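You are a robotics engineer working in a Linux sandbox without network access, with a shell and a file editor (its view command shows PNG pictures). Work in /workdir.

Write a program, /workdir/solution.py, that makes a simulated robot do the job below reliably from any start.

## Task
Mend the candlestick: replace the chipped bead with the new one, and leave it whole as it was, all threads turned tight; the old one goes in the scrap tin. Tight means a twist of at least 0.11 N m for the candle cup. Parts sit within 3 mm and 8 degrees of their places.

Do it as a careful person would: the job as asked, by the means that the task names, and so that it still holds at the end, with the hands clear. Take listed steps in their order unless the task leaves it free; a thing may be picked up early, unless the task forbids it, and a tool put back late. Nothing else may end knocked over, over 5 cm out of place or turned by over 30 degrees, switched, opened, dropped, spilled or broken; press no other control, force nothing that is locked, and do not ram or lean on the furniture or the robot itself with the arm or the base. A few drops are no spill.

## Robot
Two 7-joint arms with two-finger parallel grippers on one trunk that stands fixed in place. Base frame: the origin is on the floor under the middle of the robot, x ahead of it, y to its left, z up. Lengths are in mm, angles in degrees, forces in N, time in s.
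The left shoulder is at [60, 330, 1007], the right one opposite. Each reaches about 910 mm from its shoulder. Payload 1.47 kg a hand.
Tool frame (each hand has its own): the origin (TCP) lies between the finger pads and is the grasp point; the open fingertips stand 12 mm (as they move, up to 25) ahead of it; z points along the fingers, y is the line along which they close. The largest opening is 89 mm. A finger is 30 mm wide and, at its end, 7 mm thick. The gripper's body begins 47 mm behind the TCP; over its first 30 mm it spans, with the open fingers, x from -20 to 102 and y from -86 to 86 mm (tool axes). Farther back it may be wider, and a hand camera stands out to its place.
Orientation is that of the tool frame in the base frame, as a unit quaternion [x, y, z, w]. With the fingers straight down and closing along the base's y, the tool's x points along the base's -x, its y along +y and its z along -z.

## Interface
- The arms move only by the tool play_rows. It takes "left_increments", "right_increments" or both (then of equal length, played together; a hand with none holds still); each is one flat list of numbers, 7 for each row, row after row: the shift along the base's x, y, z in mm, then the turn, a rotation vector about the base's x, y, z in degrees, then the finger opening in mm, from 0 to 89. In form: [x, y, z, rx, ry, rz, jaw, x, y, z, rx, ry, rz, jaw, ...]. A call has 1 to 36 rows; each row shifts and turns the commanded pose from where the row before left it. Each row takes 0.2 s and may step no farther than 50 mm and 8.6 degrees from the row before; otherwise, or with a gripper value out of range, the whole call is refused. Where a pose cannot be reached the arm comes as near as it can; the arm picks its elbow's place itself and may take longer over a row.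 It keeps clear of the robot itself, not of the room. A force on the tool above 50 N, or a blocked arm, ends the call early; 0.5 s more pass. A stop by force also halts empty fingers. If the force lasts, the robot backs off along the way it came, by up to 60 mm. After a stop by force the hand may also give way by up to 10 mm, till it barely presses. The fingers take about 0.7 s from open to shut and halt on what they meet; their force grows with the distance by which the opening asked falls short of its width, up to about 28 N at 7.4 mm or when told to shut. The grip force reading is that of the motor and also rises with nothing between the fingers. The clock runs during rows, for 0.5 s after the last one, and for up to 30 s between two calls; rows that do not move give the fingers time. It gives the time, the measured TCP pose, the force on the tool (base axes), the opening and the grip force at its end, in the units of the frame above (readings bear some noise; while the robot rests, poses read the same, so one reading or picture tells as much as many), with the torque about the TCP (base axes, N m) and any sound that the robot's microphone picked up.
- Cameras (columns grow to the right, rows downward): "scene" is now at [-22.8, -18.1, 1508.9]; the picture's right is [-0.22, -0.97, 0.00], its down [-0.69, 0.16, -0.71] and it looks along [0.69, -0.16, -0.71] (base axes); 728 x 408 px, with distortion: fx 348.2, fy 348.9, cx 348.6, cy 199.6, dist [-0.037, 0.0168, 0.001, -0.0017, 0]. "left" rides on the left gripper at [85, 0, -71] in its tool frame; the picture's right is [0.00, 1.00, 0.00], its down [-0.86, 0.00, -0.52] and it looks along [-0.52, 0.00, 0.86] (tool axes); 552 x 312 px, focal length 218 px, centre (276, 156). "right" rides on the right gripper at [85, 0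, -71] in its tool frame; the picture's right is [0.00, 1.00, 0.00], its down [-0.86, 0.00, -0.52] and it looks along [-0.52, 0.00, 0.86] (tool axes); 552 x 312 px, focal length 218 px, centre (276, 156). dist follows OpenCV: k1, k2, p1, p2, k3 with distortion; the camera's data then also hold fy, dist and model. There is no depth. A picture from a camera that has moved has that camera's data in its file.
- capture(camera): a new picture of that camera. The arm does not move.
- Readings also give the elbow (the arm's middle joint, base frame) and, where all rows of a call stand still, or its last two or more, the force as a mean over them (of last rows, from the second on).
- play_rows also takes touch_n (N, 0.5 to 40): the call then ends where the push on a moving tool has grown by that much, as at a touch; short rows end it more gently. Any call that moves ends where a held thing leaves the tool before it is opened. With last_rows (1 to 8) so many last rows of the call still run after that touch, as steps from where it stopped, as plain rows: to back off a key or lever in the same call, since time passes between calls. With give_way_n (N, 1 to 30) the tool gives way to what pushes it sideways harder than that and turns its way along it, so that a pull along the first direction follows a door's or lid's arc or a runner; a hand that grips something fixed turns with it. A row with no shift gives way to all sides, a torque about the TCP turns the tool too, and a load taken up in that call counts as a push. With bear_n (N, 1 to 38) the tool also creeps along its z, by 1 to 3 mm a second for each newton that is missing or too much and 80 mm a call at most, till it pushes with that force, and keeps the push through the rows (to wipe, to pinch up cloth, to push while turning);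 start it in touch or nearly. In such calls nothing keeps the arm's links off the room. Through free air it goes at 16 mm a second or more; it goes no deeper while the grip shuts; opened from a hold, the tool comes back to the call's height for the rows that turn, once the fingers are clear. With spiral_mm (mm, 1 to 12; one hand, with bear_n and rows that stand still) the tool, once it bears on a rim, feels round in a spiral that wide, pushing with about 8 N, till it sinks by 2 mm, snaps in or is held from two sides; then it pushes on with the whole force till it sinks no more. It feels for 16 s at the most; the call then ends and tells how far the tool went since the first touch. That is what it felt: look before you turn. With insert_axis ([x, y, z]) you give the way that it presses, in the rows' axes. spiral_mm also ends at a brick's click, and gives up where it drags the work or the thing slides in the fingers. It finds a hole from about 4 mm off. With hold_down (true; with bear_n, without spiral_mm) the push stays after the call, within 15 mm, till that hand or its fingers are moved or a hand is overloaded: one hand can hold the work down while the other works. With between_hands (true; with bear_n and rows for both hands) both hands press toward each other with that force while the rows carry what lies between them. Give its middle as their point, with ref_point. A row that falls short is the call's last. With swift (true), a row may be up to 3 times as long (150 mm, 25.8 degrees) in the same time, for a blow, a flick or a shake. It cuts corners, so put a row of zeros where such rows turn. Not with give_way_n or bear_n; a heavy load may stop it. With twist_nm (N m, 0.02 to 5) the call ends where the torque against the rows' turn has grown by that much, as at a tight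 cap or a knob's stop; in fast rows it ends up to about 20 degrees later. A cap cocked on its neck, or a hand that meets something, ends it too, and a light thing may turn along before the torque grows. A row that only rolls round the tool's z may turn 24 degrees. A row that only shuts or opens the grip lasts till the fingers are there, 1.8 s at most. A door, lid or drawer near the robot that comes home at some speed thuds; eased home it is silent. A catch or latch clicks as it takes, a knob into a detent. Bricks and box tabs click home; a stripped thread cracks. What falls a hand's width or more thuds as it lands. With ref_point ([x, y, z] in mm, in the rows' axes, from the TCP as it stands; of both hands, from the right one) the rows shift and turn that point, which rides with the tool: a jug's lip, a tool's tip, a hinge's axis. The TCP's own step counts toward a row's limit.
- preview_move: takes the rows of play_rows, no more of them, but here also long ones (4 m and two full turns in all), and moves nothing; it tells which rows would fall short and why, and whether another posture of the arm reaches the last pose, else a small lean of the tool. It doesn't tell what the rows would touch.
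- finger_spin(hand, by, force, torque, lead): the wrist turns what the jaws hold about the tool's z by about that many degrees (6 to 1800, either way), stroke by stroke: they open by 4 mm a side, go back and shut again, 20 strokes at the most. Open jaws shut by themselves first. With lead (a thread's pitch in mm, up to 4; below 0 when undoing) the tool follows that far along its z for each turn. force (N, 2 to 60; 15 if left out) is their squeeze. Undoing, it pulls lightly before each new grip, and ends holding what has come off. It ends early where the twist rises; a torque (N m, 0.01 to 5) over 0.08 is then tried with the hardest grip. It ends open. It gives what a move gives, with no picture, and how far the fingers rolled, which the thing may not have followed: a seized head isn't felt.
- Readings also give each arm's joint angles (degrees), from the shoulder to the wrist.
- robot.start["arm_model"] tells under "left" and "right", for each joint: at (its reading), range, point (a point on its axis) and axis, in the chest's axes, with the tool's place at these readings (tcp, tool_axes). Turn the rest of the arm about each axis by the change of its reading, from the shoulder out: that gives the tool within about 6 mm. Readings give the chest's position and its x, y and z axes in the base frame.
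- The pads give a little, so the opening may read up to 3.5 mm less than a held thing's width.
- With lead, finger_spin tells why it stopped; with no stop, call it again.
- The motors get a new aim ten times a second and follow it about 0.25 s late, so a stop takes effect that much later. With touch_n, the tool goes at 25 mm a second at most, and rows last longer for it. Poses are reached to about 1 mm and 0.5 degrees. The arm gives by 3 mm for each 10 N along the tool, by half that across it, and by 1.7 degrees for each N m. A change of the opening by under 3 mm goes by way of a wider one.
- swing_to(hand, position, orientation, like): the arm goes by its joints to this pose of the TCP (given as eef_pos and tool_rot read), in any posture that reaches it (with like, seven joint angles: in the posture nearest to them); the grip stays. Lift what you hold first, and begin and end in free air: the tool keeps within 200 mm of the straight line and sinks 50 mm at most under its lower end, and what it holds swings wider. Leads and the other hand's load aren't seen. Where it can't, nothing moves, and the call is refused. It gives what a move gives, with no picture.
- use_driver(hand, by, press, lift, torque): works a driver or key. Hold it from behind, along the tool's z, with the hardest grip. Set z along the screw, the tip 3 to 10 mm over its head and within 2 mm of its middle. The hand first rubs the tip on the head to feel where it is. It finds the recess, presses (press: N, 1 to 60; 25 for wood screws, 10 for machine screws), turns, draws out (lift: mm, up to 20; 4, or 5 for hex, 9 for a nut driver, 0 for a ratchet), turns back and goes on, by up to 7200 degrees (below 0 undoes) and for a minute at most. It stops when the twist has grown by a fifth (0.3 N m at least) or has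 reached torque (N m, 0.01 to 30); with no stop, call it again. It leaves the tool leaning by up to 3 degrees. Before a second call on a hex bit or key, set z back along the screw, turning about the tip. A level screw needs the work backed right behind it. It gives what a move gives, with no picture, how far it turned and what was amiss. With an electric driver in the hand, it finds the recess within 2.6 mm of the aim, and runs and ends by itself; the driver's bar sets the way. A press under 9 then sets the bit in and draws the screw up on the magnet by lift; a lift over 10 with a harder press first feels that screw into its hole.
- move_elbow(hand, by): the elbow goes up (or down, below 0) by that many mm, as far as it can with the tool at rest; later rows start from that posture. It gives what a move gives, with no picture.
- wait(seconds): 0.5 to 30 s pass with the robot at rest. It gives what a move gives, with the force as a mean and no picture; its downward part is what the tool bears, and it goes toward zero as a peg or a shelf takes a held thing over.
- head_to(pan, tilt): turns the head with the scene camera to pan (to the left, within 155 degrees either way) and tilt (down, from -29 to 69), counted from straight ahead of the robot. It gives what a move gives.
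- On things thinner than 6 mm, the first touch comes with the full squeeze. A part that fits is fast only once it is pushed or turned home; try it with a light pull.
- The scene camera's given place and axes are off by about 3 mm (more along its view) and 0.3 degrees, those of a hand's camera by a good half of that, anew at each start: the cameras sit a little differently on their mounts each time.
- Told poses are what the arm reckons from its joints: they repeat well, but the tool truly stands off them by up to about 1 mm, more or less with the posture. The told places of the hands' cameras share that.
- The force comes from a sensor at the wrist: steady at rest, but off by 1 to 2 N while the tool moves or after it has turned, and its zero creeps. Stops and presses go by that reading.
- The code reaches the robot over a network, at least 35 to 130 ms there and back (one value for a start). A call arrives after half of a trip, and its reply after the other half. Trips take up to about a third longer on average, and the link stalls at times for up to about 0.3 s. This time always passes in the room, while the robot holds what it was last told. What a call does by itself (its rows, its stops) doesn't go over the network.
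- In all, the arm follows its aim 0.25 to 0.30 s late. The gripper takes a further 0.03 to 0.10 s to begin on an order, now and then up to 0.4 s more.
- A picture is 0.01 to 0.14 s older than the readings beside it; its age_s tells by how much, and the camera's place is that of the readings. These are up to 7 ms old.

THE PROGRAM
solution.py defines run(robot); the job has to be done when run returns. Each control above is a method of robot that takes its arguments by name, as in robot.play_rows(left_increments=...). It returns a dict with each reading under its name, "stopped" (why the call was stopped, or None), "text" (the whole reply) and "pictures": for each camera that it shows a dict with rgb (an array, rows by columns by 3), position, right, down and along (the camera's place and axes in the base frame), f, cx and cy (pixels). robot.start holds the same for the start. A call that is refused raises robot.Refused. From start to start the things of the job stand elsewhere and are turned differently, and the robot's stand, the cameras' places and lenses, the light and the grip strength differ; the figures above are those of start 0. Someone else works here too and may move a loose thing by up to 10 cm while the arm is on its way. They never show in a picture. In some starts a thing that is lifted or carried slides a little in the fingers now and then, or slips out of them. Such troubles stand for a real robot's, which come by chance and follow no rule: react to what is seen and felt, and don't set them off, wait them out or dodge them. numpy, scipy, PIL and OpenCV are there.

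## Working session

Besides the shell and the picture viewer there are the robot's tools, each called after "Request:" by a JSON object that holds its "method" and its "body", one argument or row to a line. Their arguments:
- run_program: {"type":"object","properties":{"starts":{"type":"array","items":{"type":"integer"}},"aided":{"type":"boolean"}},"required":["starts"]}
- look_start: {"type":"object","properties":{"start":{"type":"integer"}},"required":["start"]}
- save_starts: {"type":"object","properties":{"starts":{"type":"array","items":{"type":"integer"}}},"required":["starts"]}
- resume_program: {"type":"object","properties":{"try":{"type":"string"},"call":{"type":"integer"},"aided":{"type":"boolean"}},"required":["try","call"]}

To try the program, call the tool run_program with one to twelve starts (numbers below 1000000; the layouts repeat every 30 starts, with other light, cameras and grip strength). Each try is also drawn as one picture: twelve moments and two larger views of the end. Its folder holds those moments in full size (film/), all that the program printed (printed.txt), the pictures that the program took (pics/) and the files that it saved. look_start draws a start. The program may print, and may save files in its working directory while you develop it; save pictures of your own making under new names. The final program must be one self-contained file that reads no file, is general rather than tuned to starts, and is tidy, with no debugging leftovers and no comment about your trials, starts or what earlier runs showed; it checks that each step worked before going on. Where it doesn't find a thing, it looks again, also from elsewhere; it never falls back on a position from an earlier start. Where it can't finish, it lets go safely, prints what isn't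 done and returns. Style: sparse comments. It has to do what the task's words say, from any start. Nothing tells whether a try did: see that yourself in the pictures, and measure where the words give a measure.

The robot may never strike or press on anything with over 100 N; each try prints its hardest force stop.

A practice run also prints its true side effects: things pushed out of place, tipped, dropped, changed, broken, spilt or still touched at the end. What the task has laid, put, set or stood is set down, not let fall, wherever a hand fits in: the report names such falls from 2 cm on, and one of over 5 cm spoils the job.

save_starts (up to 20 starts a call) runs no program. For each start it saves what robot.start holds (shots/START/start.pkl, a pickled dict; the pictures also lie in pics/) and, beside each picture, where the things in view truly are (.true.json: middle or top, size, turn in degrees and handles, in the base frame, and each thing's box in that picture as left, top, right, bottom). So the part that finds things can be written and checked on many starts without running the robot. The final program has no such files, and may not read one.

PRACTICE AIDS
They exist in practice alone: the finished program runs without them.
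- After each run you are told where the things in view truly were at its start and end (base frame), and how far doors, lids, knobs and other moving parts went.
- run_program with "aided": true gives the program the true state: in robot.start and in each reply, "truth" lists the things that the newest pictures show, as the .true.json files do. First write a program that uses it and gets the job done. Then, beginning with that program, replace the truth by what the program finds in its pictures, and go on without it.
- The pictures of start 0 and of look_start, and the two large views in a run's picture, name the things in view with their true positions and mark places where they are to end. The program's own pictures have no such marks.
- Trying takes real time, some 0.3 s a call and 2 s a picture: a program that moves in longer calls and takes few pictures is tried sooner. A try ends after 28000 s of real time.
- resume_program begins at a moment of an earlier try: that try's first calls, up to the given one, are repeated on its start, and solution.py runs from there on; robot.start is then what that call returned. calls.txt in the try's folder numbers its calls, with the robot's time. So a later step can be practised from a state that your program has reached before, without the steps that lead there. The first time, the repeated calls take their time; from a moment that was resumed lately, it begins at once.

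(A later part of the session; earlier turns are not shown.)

```bash
cd /workdir && cat src/50_job.py
```

```text
class Job:
    """The steps of the repair."""

    SWING = 150
    TWIST = 0.21
    PATIENCE = 15
    YAWS = range(0, 360, 15)

    def __init__(self, robot):
        self.rig, self.world = Rig(robot), World()
        self.hands = list(self.rig.hands.values())
        self.main, self.free_strokes, self.failed_grasps = None, 0, []
        self.views = [self.rig.view(camera, picture) for camera, picture in robot.start["pictures"].items()]
        for view in self.views:
            self.world.bench.add(view)
        self.surveyed = self.measured = self.scrapped = self.tight = self.crooked = self.upset = self.done = False

    # Moving about

    def other(self, hand):
        return next(other for other in self.hands if other is not hand)

    def travel(self, hand, goal, jaw=None):
        """Go up, then across over whatever is in the way while the fingers take their opening, and down."""
        other = self.other(hand)
        aside = other.rest.moved([0, other.sign * max(other.sign * (goal.pos - other.rest.pos)[1] + 280, 0), 0])
        if goal.pos[2] < hand.rest.pos[2] and (other.sign * (aside.pos - other.pos)[1] > 30
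                                               or other.pos[2] < aside.pos[2] - 30):
            self.travel(other, aside)
        start, level = hand.pose, hand.level
        if apart(start.pos, goal.pos) > 30:
            level = self.world.clear_level(hand.between(start, goal, 20), max(hand.width, jaw or 0), level)
        if start.pos[2] < level - 5:
            hand.go(*(hand.within_reach(start.raised_to(z)) for z in (min(start.pos[2] + 50, level), level)))
        hand.jaw = jaw or hand.jaw
        hand.go(*[hand.within_reach(goal.raised_to(level))] * int(goal.pos[2] < level - 5), goal)

    def hover(self, hand, pose, jaw=None):
        self.travel(hand, hand.within_reach(pose.raised_to(hand.level)), jaw)
        hand.raise_elbow()
        return self.look(hand)

    def best_pose(self, hand, poses, risk):
        """The least awkward of some poses, as (cost, pose)."""
        rated = [(risk(pose) + 1.5 * abs(pose.pitch) + 0.05 * abs(hand.roll(pose)), pose) for pose in poses
                 if abs(hand.roll(pose)) < 166 and hand.stretch(pose.moved(50 * UP)) < hand.STRETCH]
        best = (np.inf, None)
        for cost, pose in sorted(rated, key=lambda pair: pair[0]):
            forearm = hand.forearm(pose) if cost < best[0] else None
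            if forearm is not None:
                cost += 8 * max(105 - self.world.bench.room(forearm), 0)
                best = min(best, (cost, pose), key=lambda pair: pair[0])
        return best

    def rod_pose(self, pitch):
        """The main hand's pose for work at the rod with that pitch, or None."""
        place, bearing = self.world.on_rod(ROD_TOP), self.main.bearing(self.world.stick)
        poses = [Pose(place, bearing + yaw, pitch) for yaw in self.YAWS]
        return self.best_pose(self.main, poses, lambda pose: 0)[1]

    # Finding things

    def look(self, hand=None):
        view = self.rig.look(hand.side if hand else "scene")
        self.world.bench.add(view)
        return hand.past_load(view) if hand else view

    def head_views(self):
        """Scene views, first as the head stands and then with it turned this way and that."""
        yield self.look()
        pan, tilt = self.rig.robot.start["head pan, tilt"]
        for aim in ((0, 40), (25, 45), (-25, 45), (pan, tilt)):
            self.rig.call("head_to", pan=aim[0], tilt=aim[1])
            yield self.look()

    def find_stick(self, views):
        for view in self.head_views():
            place = find_candlestick(views + [view])
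            if place is not None:
                self.world.stick = place
                return view
        raise Trouble("the candlestick is not in sight")

    def find_tin(self, views, near, radius):
        place, yaw, score = find_tin(views, grid_around(near, radius))
        if score > 0.4:
            self.world.tin, self.world.tin_yaw = place, yaw
        return score > 0.4

    def survey(self):
        world = self.world
        for hand in self.hands:
            self.rig.call("swing_to", hand=hand.side, position=hand.rest.pos.tolist(),
                          orientation=Rotation.from_matrix(hand.rest.rot).as_quat().tolist(),
                          like=hand.posture(hand.rest).tolist())
        self.views.append(self.find_stick([]))
        world.bench.find_edge()
        self.main = self.main or min(self.hands, key=lambda hand: apart(hand.shoulder, world.stick))
        if not (self.find_tin(self.views, world.stick, 450)
                or any(self.find_tin([view], world.stick, 600) for view in self.head_views())):
            raise Trouble("the scrap tin is not in sight")
        self.surveyed = True

    def reach_stick(self, roll, jaw=None):
        """Bring the main hand over the candlestick, following it if it has been moved."""
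        hand, world = self.main, self.world
        for _ in range(4):
            view = self.hover(hand, Pose(world.stick, hand.bearing(world.stick) + roll), jaw)
            fit = Fit([view], world.stack(), world.stick, world.lean)
            if fit.score < 0.45:
                self.find_stick([view])
                continue
            moved, world.stick = apart(world.stick, fit.pos), fit.pos
            if moved < 10:
                return view
        raise Trouble("the candlestick could not be made out")

    def circle_stick(self):
        """Views of the candlestick from three sides."""
        hand = self.main
        views = [self.reach_stick(120, 55)]
        for roll in (0, -120):
            hand.spin_to(roll, self.world.on_rod(CARRY))
            views.append(self.look(hand))
        return views

    def measure(self):
        """Find the rod's axis and the seat of the main hand's camera."""
        hand, world = self.main, self.world
        views = self.circle_stick()
        fit = Fit(views, world.stack(world.dish, world.cup), world.stick, tilt=(0.4, 0.4), calibrate=True)
        if fit.score < 0.45:
            raise Trouble("the candlestick could not be measured")
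        world.stick, world.lean, hand.camera = fit.pos, fit.axis, views[0].mount
        world.new.place = next(iter(world.sightings(world.new, self.views + views)), None)
        world.new.seen = world.new.place is not None
        self.views, self.measured = [], True

    def seek(self, part):
        """Look for a part that is not where it was left: on the rod first, then ever farther around."""
        world = self.world
        views = self.circle_stick()
        if part.seat > max([other.seat for other in world.fitted], default=0) and self.spot_on_rod(part, views):
            return
        tried, close = [], world.on_foot(part, views) if part is world.dish else []
        for views in self.wider_views(views):
            for place in close + world.sightings(part, views):
                if all(apart(place, old) > 25 for old in tried):
                    tried.append(place)
                    if self.examine(part, place):
                        return
                    break
        raise Trouble(f"the {part.name} is not in sight")

    def spot_on_rod(self, part, views):
        """Tell whether a part has slid down to its seat or hangs on the rod's tip, and note which."""
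        world = self.world
        fit = max((Fit(views, part.shape, world.on_rod(z), shift=(loose, loose, 4), tilt=(loose ** 2, loose ** 2))
                   for z, loose in ((TABLE + part.seat, 1.2), (ROD_TOP + part.half - 7, 4))), key=lambda fit: fit.score)
        part.seen = fit.score > 0.4 and apart(fit.pos, world.stick) < 9
        if part.seen and fit.pos[2] < TABLE + part.seat + 9 and (part.shape is BEAD or angle(fit.axis, UP) < 10):
            world.fitted.append(part)
            part.place, part.axis = None, UP
        elif part.seen:
            part.place, part.axis = fit.pos, fit.axis
        return part.seen

    def wider_views(self, views):
        yield views + [self.look()]
        for hand in self.hands:
            self.travel(hand, hand.rest)
        views = views + [self.look(hand) for hand in self.hands]
        for view in self.head_views():
            yield views + [view]

    def examine(self, part, place):
        """Look at a place from two sides; tell whether the part lies there, and note how."""
        views, yaws, last = [], self.YAWS, part.place
        part.place, part.axis = place, UP
        for _ in range(2):
            hand, pose = self.choose_grasp(part, self.main, yaws, 60)
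            if pose is None:
                break
            self.travel(hand, hand.within_reach(pose.raised_to(self.world.clear_level([pose], 70, 0))), 70)
            views.append(self.world.unblocked(self.look(hand), part))
            yaws = [yaw for yaw in yaws if abs(wrap(yaw - pose.yaw)) > 50]
        score, fit = part.lying(views, place) if views else (0, None)
        part.seen = score > 0.4
        part.place, part.axis = (fit.pos, fit.axis) if part.seen else (last, UP)
        if angle(part.axis, UP) < 8:
            part.axis = UP
        return part.seen

    def respot(self, part, views):
        """Fit a loose part in the newest views; tell whether it still lies where it was thought to."""
        views = [self.world.unblocked(view, part) for view in views]
        resting = TABLE + part.standing(part.axis)
        fit = Fit(views[-1:], part.shape, part.place, part.axis, (20, 20, 3))
        if fit.score > 0.35 and apart(fit.pos, part.place) < 12:
            fit = Fit(views, part.shape, part.place, part.axis, (20, 20, 4 if len(views) > 1 else 0))
            if fit.pos[2] < resting + 2.5:
                fit = Fit(views, part.shape, at_height(fit.pos, resting), part.axis, reach=5)
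            part.place = fit.pos
            return True
        for place in self.world.sightings(part, views[-1:]):
            fit = Fit(views[-1:], part.shape, place)
            if fit.score > 0.7 and apart(fit.pos, part.place) < 130:
                part.place = fit.pos
                return False
        part.seen = False
        raise Trouble(f"the {part.name} is not where it was")

    # Handling loose parts

    def choose_grasp(self, part, favoured, yaws=YAWS, above=0):
        """The hand and pose that take a loose part best; one that lies is taken so that it can be stood up."""
        pitches = (-24, -12, 0, 12, 24) + (() if part is self.world.dish else (36, 45))
        tilt = angle(part.axis, UP)
        if 35 < tilt < 145:
            yaws = [heading(part.axis) + end + off for end in (0, 180) for off in (0, -15, 15, 75, 90, 105)]
        crowding = self.world.risk(part.width + 16, part)

        def risk(pose):
            failures = sum(apart(pose.pos, failed.pos) < 20 and abs(pose.rot[:, 1] @ failed.rot[:, 1]) > 0.8
                           for failed in self.failed_grasps)
            cost = crowding(pose) + 100 * self.world.poor_sight(pose) + 200 * failures
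            if tilt < 35:
                return cost
            if part.endwise(pose.rot):
                return cost + 200
            off = abs(wrap(pose.yaw - heading(part.axis))) * (tilt < 145)
            return cost + 8 * pose.pitch + 2 * (min(off, 180 - off) if part.shape is BEAD else off)

        poses = [part.grasp(part.place, yaw, pitch, part.axis).moved(above * UP)
                 for yaw in yaws for pitch in pitches + (-32,) * (tilt > 35)]
        options = [(*self.best_pose(hand, poses, risk), hand) for hand in self.hands]
        _, pose, hand = min(options, key=lambda option: option[0] + 80 * (option[2] is not favoured))
        return hand, pose

    def close_in(self, hand, part, pose):
        """Come down around a part in stages; tell whether it stayed put all the while."""
        def goal():
            return part.grasp(part.place, pose.yaw, pose.pitch, part.axis)

        views = [self.hover(hand, pose, part.breadth(pose.rot) + 16)]
        if not self.respot(part, views):
            return False
        hand.go(goal().moved(45 * UP))
        views.append(self.look(hand))
        if not self.respot(part, views):
            return False
        if hand.slide(goal().pos - hand.pos, 5, touch_n=4) and hand.feel(goal().pos[2]):
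            if hand.pos[2] > goal().pos[2] + 6:
                raise Trouble(f"something is in the way at the {part.name}")
            hand.slide(2 * UP, 2)
        views.append(self.look(hand))
        if not self.respot(part, views):
            return False
        hand.settle(at_height(goal().pos, hand.pos[2]))
        return True

    def clasp(self, hand, part, place):
        hand.grip(0)
        if abs(hand.width - part.breadth(hand.rot)) > 4:
            hand.grip(max(hand.width, part.width) + 14)
            part.seen = part in self.world.fitted
            raise Trouble(f"the fingers did not close on the {part.name}")
        part.held = (place - hand.pos) @ hand.rot * (1, 0, 1)
        part.held_axis = unit(part.axis @ hand.rot * ((0, 1, 0) if part.endwise(hand.rot) else (1, 0, 1)))
        if part.shape is BEAD and not -70 < part.pitch < 110:
            part.held_axis = -part.held_axis

    def pick(self, part, favoured):
        for _ in range(4):
            hand, pose = self.choose_grasp(part, favoured)
            if pose is None:
                part.seen = False
                raise Trouble(f"the {part.name} is out of reach")
            self.failed_grasps.append(pose)
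            if self.close_in(hand, part, pose):
                self.clasp(hand, part, part.place)
                self.failed_grasps.clear()
                hand.part, part.place = part, None
                return hand
        raise Trouble(f"the {part.name} could not be picked up")

    def choose_spot(self, hand, part, pitch, then, lean):
        """A bare place for the part, as (cost, pose), where the next hand reaches it with no more than that lean."""
        risk = self.world.risk(part.width + 16)
        options = [(np.inf, None)]
        for spot, cost in self.world.free_spots(part):
            place = spot + part.half * UP
            if then.stretch(part.grasp(place, then.bearing(place), lean).moved(50 * UP)) > then.STRETCH - 8:
                continue
            awkward, pose = self.best_pose(hand, [part.grasp(place, yaw, pitch) for yaw in self.YAWS], risk)
            if pose is not None:
                options.append((cost + awkward, pose))
            if len(options) > 30:
                break
        return min(options, key=lambda option: option[0])

    def set_down(self, hand, pose, floor, above):
        """Lower the held part onto a floor, by feel for the last stretch, and let go."""
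        part = hand.part
        axis = pose.rot @ part.held_axis
        z = floor + part.standing(axis) - (pose.rot @ part.held)[2]
        hand.go(Pose(at_height(pose.pos, z + above), pose.yaw, pose.pitch))
        if not (hand.feel(z + 5, 4) or hand.feel(z - 10)) or hand.pos[2] > z + 16:
            raise Trouble(f"the {part.name} did not come to rest")
        part.place = at_height(hand.pos + hand.rot @ part.held, TABLE + part.half)
        part.axis, part.seen = UP, angle(axis, UP) < 10 and angle(part.axis, UP) < 10
        hand.release()

    def park(self, hand, then=None):
        part, then = hand.part, then or self.main
        pitch = float(np.clip(part.pitch, -24, 60))
        for tilt, lean in ((0, 0 if part is self.world.cup else 24), (8, 12), (-10, 24)):
            pose = self.choose_spot(hand, part, pitch + tilt, then, lean)[1]
            if pose is not None:
                self.hover(hand, pose)
                return self.set_down(hand, pose, TABLE, 22)
        raise Trouble(f"there is no room to put down the {part.name}")

    def take(self, part):
        """Pick up a part; tell whether the main hand now holds it fit for the rod, or has only shifted it."""
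        hand = self.pick(part, self.main)
        squarely = angle(part.axis, UP) < 1 and (abs(part.pitch) < 2 or part is not self.world.cup)
        if hand is self.main and squarely and self.rod_pose(part.pitch):
            return True
        self.park(hand)
        return False

    def tin_pose(self, hand):
        world, part = self.world, self.world.old
        poses = [part.holding(world.tin + (4 + part.half) * UP, world.tin_yaw + yaw, pitch)
                 for yaw in self.YAWS for pitch in (0, 12, 24, 36)]
        return self.best_pose(hand, poses, world.risk(part.width + 14))[1]

    def check_tin(self, views):
        world, part = self.world, self.world.old
        self.find_tin(views, world.tin, 130)
        inside = [place for place in world.sightings(part, views) if world.in_tin(place)]
        self.scrapped = part.seen = bool(inside)
        if not inside:
            raise Trouble("the chipped bead is not in the scrap tin")
        part.place = inside[0]

    def scrap(self):
        world, part = self.world, self.world.old
        if not self.main.part and world.in_tin(part.place):
            self.scrapped = True
            return
        able = [hand for hand in self.hands if self.tin_pose(hand)]
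        hand = self.main if self.main.part else self.pick(part, (able + [self.main])[0])
        for _ in range(4):
            tin, pose = world.tin, self.tin_pose(hand)
            if pose is None:
                return self.park(hand, self.other(hand))
            view = self.hover(hand, pose)
            if not (self.find_tin([view], tin, 130) or self.find_tin([view, self.look()], tin, 260)):
                self.surveyed = False
                raise Trouble("the scrap tin is not in sight")
            if apart(tin, world.tin) < 15:
                self.set_down(hand, pose.moved(world.tin - tin), TABLE + 4, 38)
                return self.check_tin([self.hover(hand, pose)])
        raise Trouble("the scrap tin could not be made out")

    # Work at the rod

    def threaded(self):
        """Tell by a light pull whether the held cup is on the thread."""
        return self.main.feel(self.main.pos[2] + 7, 1)

    def surround(self, part, roll, pitch=0.0):
        """Lower the open fingers around a part on the rod."""
        hand = self.main
        self.reach_stick(roll, part.width + 24)
        goal = part.grasp(self.world.on_rod(TABLE + part.seat), hand.pose.yaw, pitch)
        if pitch:
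            hand.go(goal.raised_to(CARRY))
        if hand.slide(goal.pos - hand.pos, 5, touch_n=5) and hand.feel(goal.pos[2]):
            raise Trouble(f"something is in the way at the {part.name}")
        hand.settle(goal.pos)

    def grip_cup(self, roll):
        hand, cup = self.main, self.world.cup
        place = self.world.on_rod(TABLE + cup.seat + 3)
        hand.spin_to(roll, place + cup.depth * UP)
        self.clasp(hand, cup, place)

    def unscrew(self):
        hand = self.main
        self.surround(self.world.cup, -self.SWING)
        self.tight = self.crooked = False
        for _ in range(12):
            self.grip_cup(-self.SWING)
            hand.spin(2 * self.SWING, PITCH * self.SWING / 180 * UP)
            if not self.threaded():
                return
            self.free_strokes += 1
            hand.release(10)
        raise Trouble("the candle cup does not come off")

    def lift_off(self, hand):
        """Draw the held part up off the rod, or leave it there if it sticks."""
        if hand.feel(ROD_TOP + hand.part.half + 28, 4, 7, give_way_n=1):
            part = hand.lose()
            hand.release()
            raise Trouble(f"the {part.name} sticks on the rod")

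    def take_off(self):
        hand, world = self.main, self.world
        part, pitch = world.fitted[-1], 0
        if part is world.cup:
            self.unscrew()
        else:
            if part is world.dish and self.choose_spot(hand, part, 0, hand, 0)[0] > 250:
                pitch = 20
            self.surround(part, 0, pitch)
            self.clasp(hand, part, world.on_rod(TABLE + part.seat))
        hand.part = world.fitted.pop()
        self.lift_off(hand)
        if part is not world.old:
            self.park(hand)

    def find_rod(self, part, roll):
        """Dab the held part on the rod's tip, here and there, until the tip sinks into its hole."""
        hand = self.main
        self.reach_stick(roll)
        pose = part.holding(self.world.on_rod(ROD_TOP + part.half), hand.pose.yaw, part.pitch)
        across = 1.5 * Pose(pose.pos, pose.yaw).rot[:, :2]
        offsets = sorted(((x + y / 2, 0.87 * y) for x in range(-4, 5) for y in range(-2, 3)),
                         key=lambda offset: np.hypot(offset[0], 1.2 * offset[1]))
        places = [pose.pos + across @ offset for offset in offsets[:25]]
        rim, touches = pose.pos[2], []
        while places and len(touches) < 30:
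            place, above = places.pop(0), 2.5 if touches else 12
            hand.go(hand.pose.raised_to(rim + above), Pose(at_height(place, rim + above), pose.yaw, pose.pitch), step=8)
            hand.slide(-(above + 7.5) * UP, 1.2, touch_n=4)
            touches.append((hand.pos[2], place))
            rim = max(rim, hand.pos[2])
            if hand.pos[2] < rim - 2:
                return
            deepest = min(range(len(touches)), key=lambda index: touches[index][0])
            if touches[deepest][0] < rim - 2:
                places.insert(0, touches[deepest][1])
                touches[deepest] = (rim, places[0])
        raise Trouble(f"the {part.name} does not go onto the rod")

    def slip_on(self, part):
        hand = self.main
        self.find_rod(part, hand.roll(self.rod_pose(part.pitch)))
        seat = TABLE + part.seat - (hand.rot @ part.held)[2]
        entry = hand.pos
        rests = hand.feel(seat + 3, 4, 8, give_way_n=1) or hand.feel(seat - 14, 1.5, 5)
        if not rests or hand.pos[2] > seat + 12 or apart(hand.pos, entry) > 6:
            raise Trouble(f"the {part.name} does not slide down the rod")
        hand.release()
        self.world.fitted.append(part)

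    def start_cup(self):
        hand, world = self.main, self.world
        self.find_rod(world.cup, self.SWING)
        hand.spin(-2 * self.SWING, about=world.on_rod(ROD_TOP), step=15, bear_n=5, twist_nm=0.15)
        if not self.threaded():
            raise Trouble("the candle cup did not catch the thread")
        self.free_strokes -= 1
        hand.release(10)
        world.fitted.append(world.cup)

    def tighten(self):
        """Run the cup down, then twist it slowly, pressing so that the foot stays put, until it turns no farther."""
        hand, world, stopped = self.main, self.world, False
        if norm(hand.pos - world.on_rod(TABLE + world.cup.seat + 19)) > 6:
            self.surround(world.cup, self.SWING)
        while self.free_strokes > 0:
            self.grip_cup(self.SWING)
            binds = hand.spin(-2 * self.SWING, -PITCH * self.SWING / 180 * UP, step=18, twist_nm=self.TWIST)
            self.free_strokes = 0 if binds else self.free_strokes - 1
            hand.release(10)
        for _ in range(16):
            self.grip_cup(40)
            again, stopped = stopped, hand.spin(-80, step=3, bear_n=8, give_way_n=1, twist_nm=self.TWIST)
            self.tight = again and stopped and hand.roll(hand.pose) > 22
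            if not (stopped or self.threaded()):
                hand.part = world.fitted.pop()
                raise Trouble("the candle cup is not on the thread")
            hand.release(10)
            if self.tight:
                return
        raise Trouble("the candle cup does not come tight")

    def inspect(self):
        """Feel whether the cup's rim is down at its height, and see that the chipped bead is still in the tin."""
        hand, world = self.main, self.world
        rim = TABLE + world.cup.seat + world.cup.half + tip_ahead(20)
        self.travel(hand, Pose(world.on_rod(rim + 14), hand.pose.yaw))
        hand.grip(20)
        touched = hand.feel(rim - 5)
        self.crooked = not touched or hand.pos[2] > rim + 2.8
        hand.slide(15 * UP, 8)
        if self.crooked:
            raise Trouble("the candle cup does not sit right")
        self.travel(hand, hand.rest)
        self.check_tin([self.look()])
        self.done = True

    def advance(self):
        """Do the next step that is still to do."""
        world = self.world
        missing = [part for part in world.parts if not part.seen]
        hanging = [part for part in world.loose() if part.place[2] > ROD_TOP - 40]
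        if self.upset:
            self.empty_hands()
        elif not self.surveyed:
            self.survey()
        elif not self.measured:
            self.measure()
        elif missing:
            self.seek(missing[0])
        elif hanging:
            self.put_away(self.pick(hanging[0], self.main))
        elif world.old in world.fitted or self.crooked:
            self.take_off()
        elif not self.scrapped:
            self.scrap()
        elif len(world.fitted) < 3:
            part = (world.new, world.dish, world.cup)[len(world.fitted)]
            if self.take(part):
                self.start_cup() if part is world.cup else self.slip_on(part)
        elif not self.tight:
            self.tighten()
        else:
            self.inspect()

    def put_away(self, hand):
        """Put the held part on the bench, to be looked at afresh."""
        part = hand.part
        if apart(hand.pos, self.world.stick) < 25 and hand.pos[2] < ROD_TOP + part.half + 25:
            self.lift_off(hand)
        self.park(hand)
        part.seen = False

    def empty_hands(self):
        for hand in self.hands:
            if hand.part:
                self.put_away(hand)
            elif hand.jaw == 0:
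                hand.release()
        self.upset = False

    def withdraw(self, hand):
        """Lower what is still held until it rests, let go, and get clear."""
        if hand.part:
            hand.feel(TABLE + 15, 4)
            hand.release()
        self.travel(hand, hand.rest)

    def left_undone(self):
        world = self.world
        steps = {"the chipped bead is not in the scrap tin": self.scrapped,
                 **{f"the {part.name} is not on the rod": part in world.fitted for part in world.parts[1:]},
                 "the candle cup is not screwed tight": self.tight and not self.crooked}
        return [text for text, done in steps.items() if not done] or ["the last check is missing"]


def run(robot):
    job, setbacks = Job(robot), 0
    for _ in range(90):
        try:
            job.advance()
        except (Trouble, robot.Refused) as trouble:
            print(f"Setback: {trouble}.")
            job.upset, setbacks = True, setbacks + 1
        if job.done:
            return
        if setbacks >= Job.PATIENCE + 2 or (setbacks >= Job.PATIENCE and not job.upset):
            break
    print(f"Not done: {'; '.join(job.left_undone())}.")
    for hand in job.hands:
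        try:
            job.withdraw(hand)
        except (Trouble, robot.Refused) as trouble:
            print(f"The {hand.side} hand could not withdraw: {trouble}.")
```

```bash
cd /workdir && cat src/40_world.py src/25_bench.py
```

```text
class Part:
    """A piece that comes off the rod: where it is, and how it sits in the fingers."""

    def __init__(self, name, shape, width, size, depth, seat, holes=None):
        self.name, self.shape, self.colour = name, shape, shape[0][0]
        self.width, self.size, self.depth, self.seat, self.holes = width, size, depth, seat, holes
        self.half = self.standing(UP)
        self.place, self.axis, self.seen = None, UP, True
        self.held, self.held_axis = vec(0, 0, depth), -UP

    def standing(self, axis):
        """The height of its middle over its lowest point."""
        return max(r * norm(axis[:2]) - z * axis[2] for _, profile in self.shape for r, z in profile)

    @property
    def pitch(self):
        """The pitch at which the hand holds it upright."""
        return 0.0 if self.held_axis[1] else wrap(heading([-self.held_axis[2], self.held_axis[0]]) - 60) + 60

    def endwise(self, rot):
        """Whether the fingers of a tool so turned close on its two ends."""
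        return abs(self.axis @ rot[:, 1]) > 0.7

    def breadth(self, rot):
        return 2 * self.half if self.endwise(rot) else self.width

    def grasp(self, place, yaw, pitch=0.0, axis=UP):
        """The pose that takes it at a place with the fingertips clear of what it rests on."""
        along = Pose(place, yaw, pitch).rot[:, 2]
        tips = (tip_ahead(self.width) - self.depth) * -along[2] + 15 * norm(along[:2])
        in_tray = 3 < place[2] - self.standing(axis) - TABLE < 9 and self.standing(axis) > 12
        rise = max(tips + (8 if in_tray else 2.5) - self.standing(axis), 0)
        return Pose(place - self.depth * along + rise * UP, yaw, pitch)

    def holding(self, place, yaw, pitch=0.0):
        """The pose that holds it at a place."""
        return Pose(place - Pose(place, yaw, pitch).rot @ self.held, yaw, pitch)

    def follow_slide(self, view, pos, rot):
        """Note how far it has slid along its axis in the fingers: by its outline, or the cup by its dark mouth."""
        place, frame = pos + rot @ self.held, axes_about(rot @ self.held_axis)
        if self.shape is CUP:
            slides = np.arange(-8, 32)
            mouth, rim = (view.sample(view.val, view.project(
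                [place + revolve([(radius, self.half - slide)], 24) @ frame.T for slide in slides]))
                for radius in (9.5, 12.5))
            score, slide = max(zip(np.mean(ramp(mouth / (rim + 0.01), 0.9, 0.5), 1), slides))
        else:
            fits = [Fit([view], self.shape, place - slide * frame[:, 2], frame[:, 2], (0.3, 0.3, 10), frame=frame)
                    for slide in (0, 10, 20)]
            score, slide = max((fit.score, (place - fit.pos) @ frame[:, 2]) for fit in fits)
        if score > 0.5 and abs(slide) > 3:
            self.held = self.held - slide * self.held_axis

    def hole_shows(self, view, fit):
        """How plainly the dark hole is seen just where a fit with its axis upright puts it."""
        fit = Fit([view], self.shape, fit.pos, fit.axis, reach=5)
        offsets = box(range(-10, 11), range(-10, 11), (0,)).reshape(21, 21, 3)
        top = view.sample(view.val, view.project(fit.pos + fit.axis * self.holes[int(fit.axis[2] < 0)] + offsets))
        offset, darkness = best_cell(1 - cv2.GaussianBlur(top, (0, 0), 1.8) / max(np.median(top), 0.01), offsets)
        return float(ramp(darkness, 0.25, 0.45) * ramp(norm(offset), 8, 1)) * (fit.score > 0.3)

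    def lying(self, views, place):
        """The best of all ways in which it may lie near a place, as (score, fit)."""
        half_turns = 1 if self.shape is BEAD else 2
        axes = [UP, -UP][:half_turns] + [turn(UP, yaw)[:, 0] for yaw in range(0, 180 * half_turns, 30)]
        rated = []
        for axis in axes[:2] if self.shape is DISH else axes:
            tilt = 1 if axis[2] else 20
            fit = Fit(views, self.shape, at_height(place, TABLE + self.standing(axis)), axis,
                      (20, 20, 1.5), (tilt, tilt), reach=10)
            trust = 0.7 + np.mean([self.hole_shows(view, fit) for view in views]) if self.holes and axis[2] else 1
            rated.append((trust * fit.score, fit))
        return max(rated, key=lambda pair: pair[0])


class World:
    """What is known of the bench and the things on it."""

    def __init__(self):
        self.bench = Bench()
        self.old = Part("chipped bead", BEAD, width=39, size=38, depth=12, seat=125, holes=(14, -14))
        self.new = Part("new bead", BEAD, width=39, size=38, depth=12, seat=125, holes=(14, -14))
        self.dish = Part("drip dish", DISH, width=55, size=52, depth=16, seat=147.5, holes=(2.5, -7.5))
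        self.cup = Part("candle cup", CUP, width=26.5, size=32, depth=16, seat=169)
        self.parts = [self.old, self.new, self.dish, self.cup]
        self.fitted = [self.old, self.dish, self.cup]
        self.stick = self.tin = None
        self.lean, self.tin_yaw = UP, 0.0

    def on_rod(self, z):
        return self.stick + (z - TABLE) * self.lean

    def loose(self, besides=None):
        return [part for part in self.parts if part.place is not None and part is not besides]

    def stack(self, *marked):
        """The candlestick's shape, with the outline of the foot and of the marked parts to be fitted."""
        shape = FOOT + LOWER_BEADS
        for part in self.fitted:
            shape = shape + [(colour if part in marked else None, profile)
                             for colour, profile in raised(part.shape, part.seat)]
        return shape

    def off_tin(self, points):
        """How far points lie outside the tin's wall."""
        return np.max(np.abs((points - self.tin) @ turn(UP, self.tin_yaw))[..., :2] - (54, 44), -1)

    def in_tin(self, place):
        return bool(self.off_tin(place) < -12)

    def unblocked(self, view, part):
        """The view without what may hide a loose part or blend with it."""
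        view = view.without(self.stack()[part.colour != "brass":], self.stick)
        if apart(view.pos, self.tin) < apart(view.pos, part.place) and not self.in_tin(part.place):
            view.hide(self.tin + box((-55, 55), (-45, 45), (0, 28)) @ turn(UP, self.tin_yaw).T)
        return view

    def poor_sight(self, pose):
        """How much the candlestick or the tin is in line with what the camera sees under the fingers."""
        along, across, _ = (self.stick - pose.pos) @ turn(UP, pose.yaw)
        over_tin = self.off_tin(pose.pos + 35 * turn(UP, pose.yaw)[:, 0]) < 0
        return float(ramp(abs(across), 70, 40) * ramp(abs(along - 10), 110, 90) + over_tin)

    def on_foot(self, part, views):
        """Places at which the part's outline juts out from the candlestick's foot."""
        views = [view.without(self.stack(), self.stick) for view in views]
        fits = [Fit(views, part.shape, self.stick + 50 * way + (part.half + 9) * UP, unit(UP + 0.25 * way))
                for way in revolve([(1, 0)], 12)]
        return [fit.pos for fit in sorted(fits, key=lambda fit: -fit.score) if fit.score > 0.5]

    def sightings(self, part, views):
        """Places where a loose part may lie, the likeliest first."""
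        found = []
        near, radius = (self.stick, 480) if part.place is None else (part.place, 330)
        for view in views:
            for place, size, plain in blobs(view.without(self.stack(), self.stick), part.colour, TABLE + part.half):
                likeness = ramp(abs(np.log(size / part.size)), 0.45, 0.12) * ramp(plain, -0.1, 0.7)
                if (likeness > 0.1 and apart(place, near) < radius and place[0] > self.bench.edge - 20
                        and self.bench.room(place) > 10
                        and all(apart(place, other.place) > 25 for other in self.loose(part))):
                    was_bare = self.bench.bound[cell_of(place)] == 0
                    found.append((place, likeness * (3 if was_bare else 1)))
        scores = [(likeness + sum(vote for other, vote in found if apart(place, other) < 20))
                  / (1 + (apart(place, near) / 250) ** 2) for place, likeness in found]
        places = []
        for index in np.argsort(scores)[::-1]:
            if all(apart(found[index][0], place) > 25 for place in places):
                places.append(found[index][0])
        return places

    def heights(self, besides=None):
        """Height maps of the known things and of whatever else may stand on the bench."""
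        known, other = np.float32(28) * (np.abs(self.off_tin(GRID) + 2) < 4), self.bench.heights()
        top = 188 if self.cup in self.fitted else 159
        things = [(self.stick, 53, 20), (self.stick, 29, top), (self.tin, 66, 0)]
        things += [(part.place, part.width / 2, 0 if part is besides else 2 * part.half) for part in self.loose()]
        for place, radius, height in things:
            distance = grid_distance(place)
            other[distance < radius + 22] = 0
            known[(distance < radius) & (known < height)] = height
        return known, cv2.morphologyEx(other, cv2.MORPH_OPEN, disc(2))

    def risk(self, opening, besides=None):
        """A function that rates how closely the hand at a pose crowds the things around it."""
        known, other = self.heights(besides)
        maps = [(weight * trust, cv2.dilate(heights, disc(margin / GRID_STEP)))
                for heights, trust in ((known, 8), (other, 1)) for margin, weight in ((5, 1), (18, 0.3), (35, 0.08))]
        maps.append((25, cv2.dilate(known, disc(1))))
        local = hand_points(opening)

        def rate(pose):
            points = pose.pos + local @ pose.rot.T
            cells = cell_of(points)
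            return sum(weight * max(float(np.max(heights[cells] + TABLE - points[:, 2])), 0) for weight, heights in maps)
        return rate

    def clear_level(self, poses, opening, level):
        """The height at which the hand and its load pass over everything under these poses."""
        heights = cv2.dilate(self.heights()[1], disc(15 / GRID_STEP))
        local = np.vstack([hand_points(opening), box((-28, 28), (-28, 28), (36,))])
        for pose in poses:
            points = local @ pose.rot.T
            level = max(level, float(np.max(heights[cell_of(pose.pos + points)] - points[:, 2])) + TABLE + 10)
        return level

    def free_spots(self, part):
        """Bare places on the bench with room for a part, the handiest first."""
        known, other = self.heights(part)
        bare = (known + other == 0) & (self.off_tin(GRID) > 10) & (GRID[..., 0] > self.bench.edge + 15)
        room = cv2.distanceTransform(bare.astype(np.uint8), cv2.DIST_L2, 5) * GRID_STEP
        away = grid_distance(self.stick)
        cost = (np.abs(away - 135) + 4 * np.maximum(65 - room, 0)
                + np.maximum(self.bench.edge + 130 - GRID[..., 0], 0))
        cost[(room < part.width / 2 + 10) | (away < 90)] = np.inf
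        cost, places = cost[::5, ::5].ravel(), GRID[::5, ::5].reshape(-1, 3)
        return [(places[i], float(cost[i])) for i in np.argsort(cost) if np.isfinite(cost[i])]
def bare_bench(view):
    """Grid cells where this view shows nothing but the bench top."""
    pixels = view.project(GRID)
    rgb = cv2.GaussianBlur(view.sample(cv2.GaussianBlur(view.rgb, (0, 0), 0.8), pixels), (0, 0), 1.3)
    grey = np.maximum(rgb.mean(-1), 0.05)
    reach = np.linalg.norm(GRID[..., :2] - view.pos[:2], axis=-1) < 1.6 * (view.pos[2] - TABLE)
    plain = (reach & (view.sample(view.open, pixels) > 0.99) & (grey > 0.55)
             & (np.ptp(rgb, axis=-1) < 0.09 * grey) & (np.hypot(*np.gradient(grey)) < 0.016))
    if not plain.any():
        return plain.astype(np.uint8)
    warmth = cv2.GaussianBlur((rgb[..., :2].mean(-1) - rgb[..., 2]) / grey, (0, 0), 1)
    plain &= warmth < np.percentile(warmth[plain], 40) + 0.022
    plain = cv2.morphologyEx(cv2.medianBlur(plain.astype(np.uint8), 3), cv2.MORPH_OPEN, disc(4))
    _, labels, stats, _ = cv2.connectedComponentsWithStats(plain, connectivity=4)
    return plain * (stats[:, cv2.CC_STAT_AREA] * GRID_STEP ** 2 > 12000)[labels]


class Bench:
    """An upper bound on the height of what stands on the bench, lowered by each line of sight."""

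    TALLEST = 270

    def __init__(self):
        self.bound = np.full(GRID.shape[:2], self.TALLEST, np.float32)
        self.edge = 0.0
        self.from_tall = None

    def add(self, view):
        above = view.pos[2] - TABLE
        bare = bare_bench(view)
        row, column = (view.pos[:2] - GRID[0, 0, :2]) / GRID_STEP
        for z in np.arange(0, min(self.TALLEST, 0.8 * above), 10):
            k = 1 - z / above
            clear = cv2.warpAffine(bare, vec([k, 0, column * (1 - k)], [0, k, row * (1 - k)]), bare.shape[::-1],
                                   flags=cv2.INTER_NEAREST)
            self.bound[(clear > 0) & (self.bound > z)] = z
        self.from_tall = None

    def find_edge(self):
        rows = np.flatnonzero((self.bound == 0).sum(1) * GRID_STEP > 150)
        self.edge = float(GRID[rows[0] if len(rows) else 0, 0, 0]) + 20

    def heights(self):
        return np.where(GRID[..., 0] < self.edge, 0, self.bound).astype(np.float32)

    def room(self, points):
        """The least distance from these points to anything that may be tall."""
        if self.from_tall is None:
            tall = cv2.morphologyEx(np.uint8(self.heights() >= self.TALLEST), cv2.MORPH_OPEN, disc(8))
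            self.from_tall = cv2.distanceTransform(1 - tall, cv2.DIST_L2, 5) * GRID_STEP
        over = np.maximum(points[..., 2] - TABLE - self.TALLEST, 0)
        return float(np.min(np.hypot(self.from_tall[cell_of(points)], over)))
```

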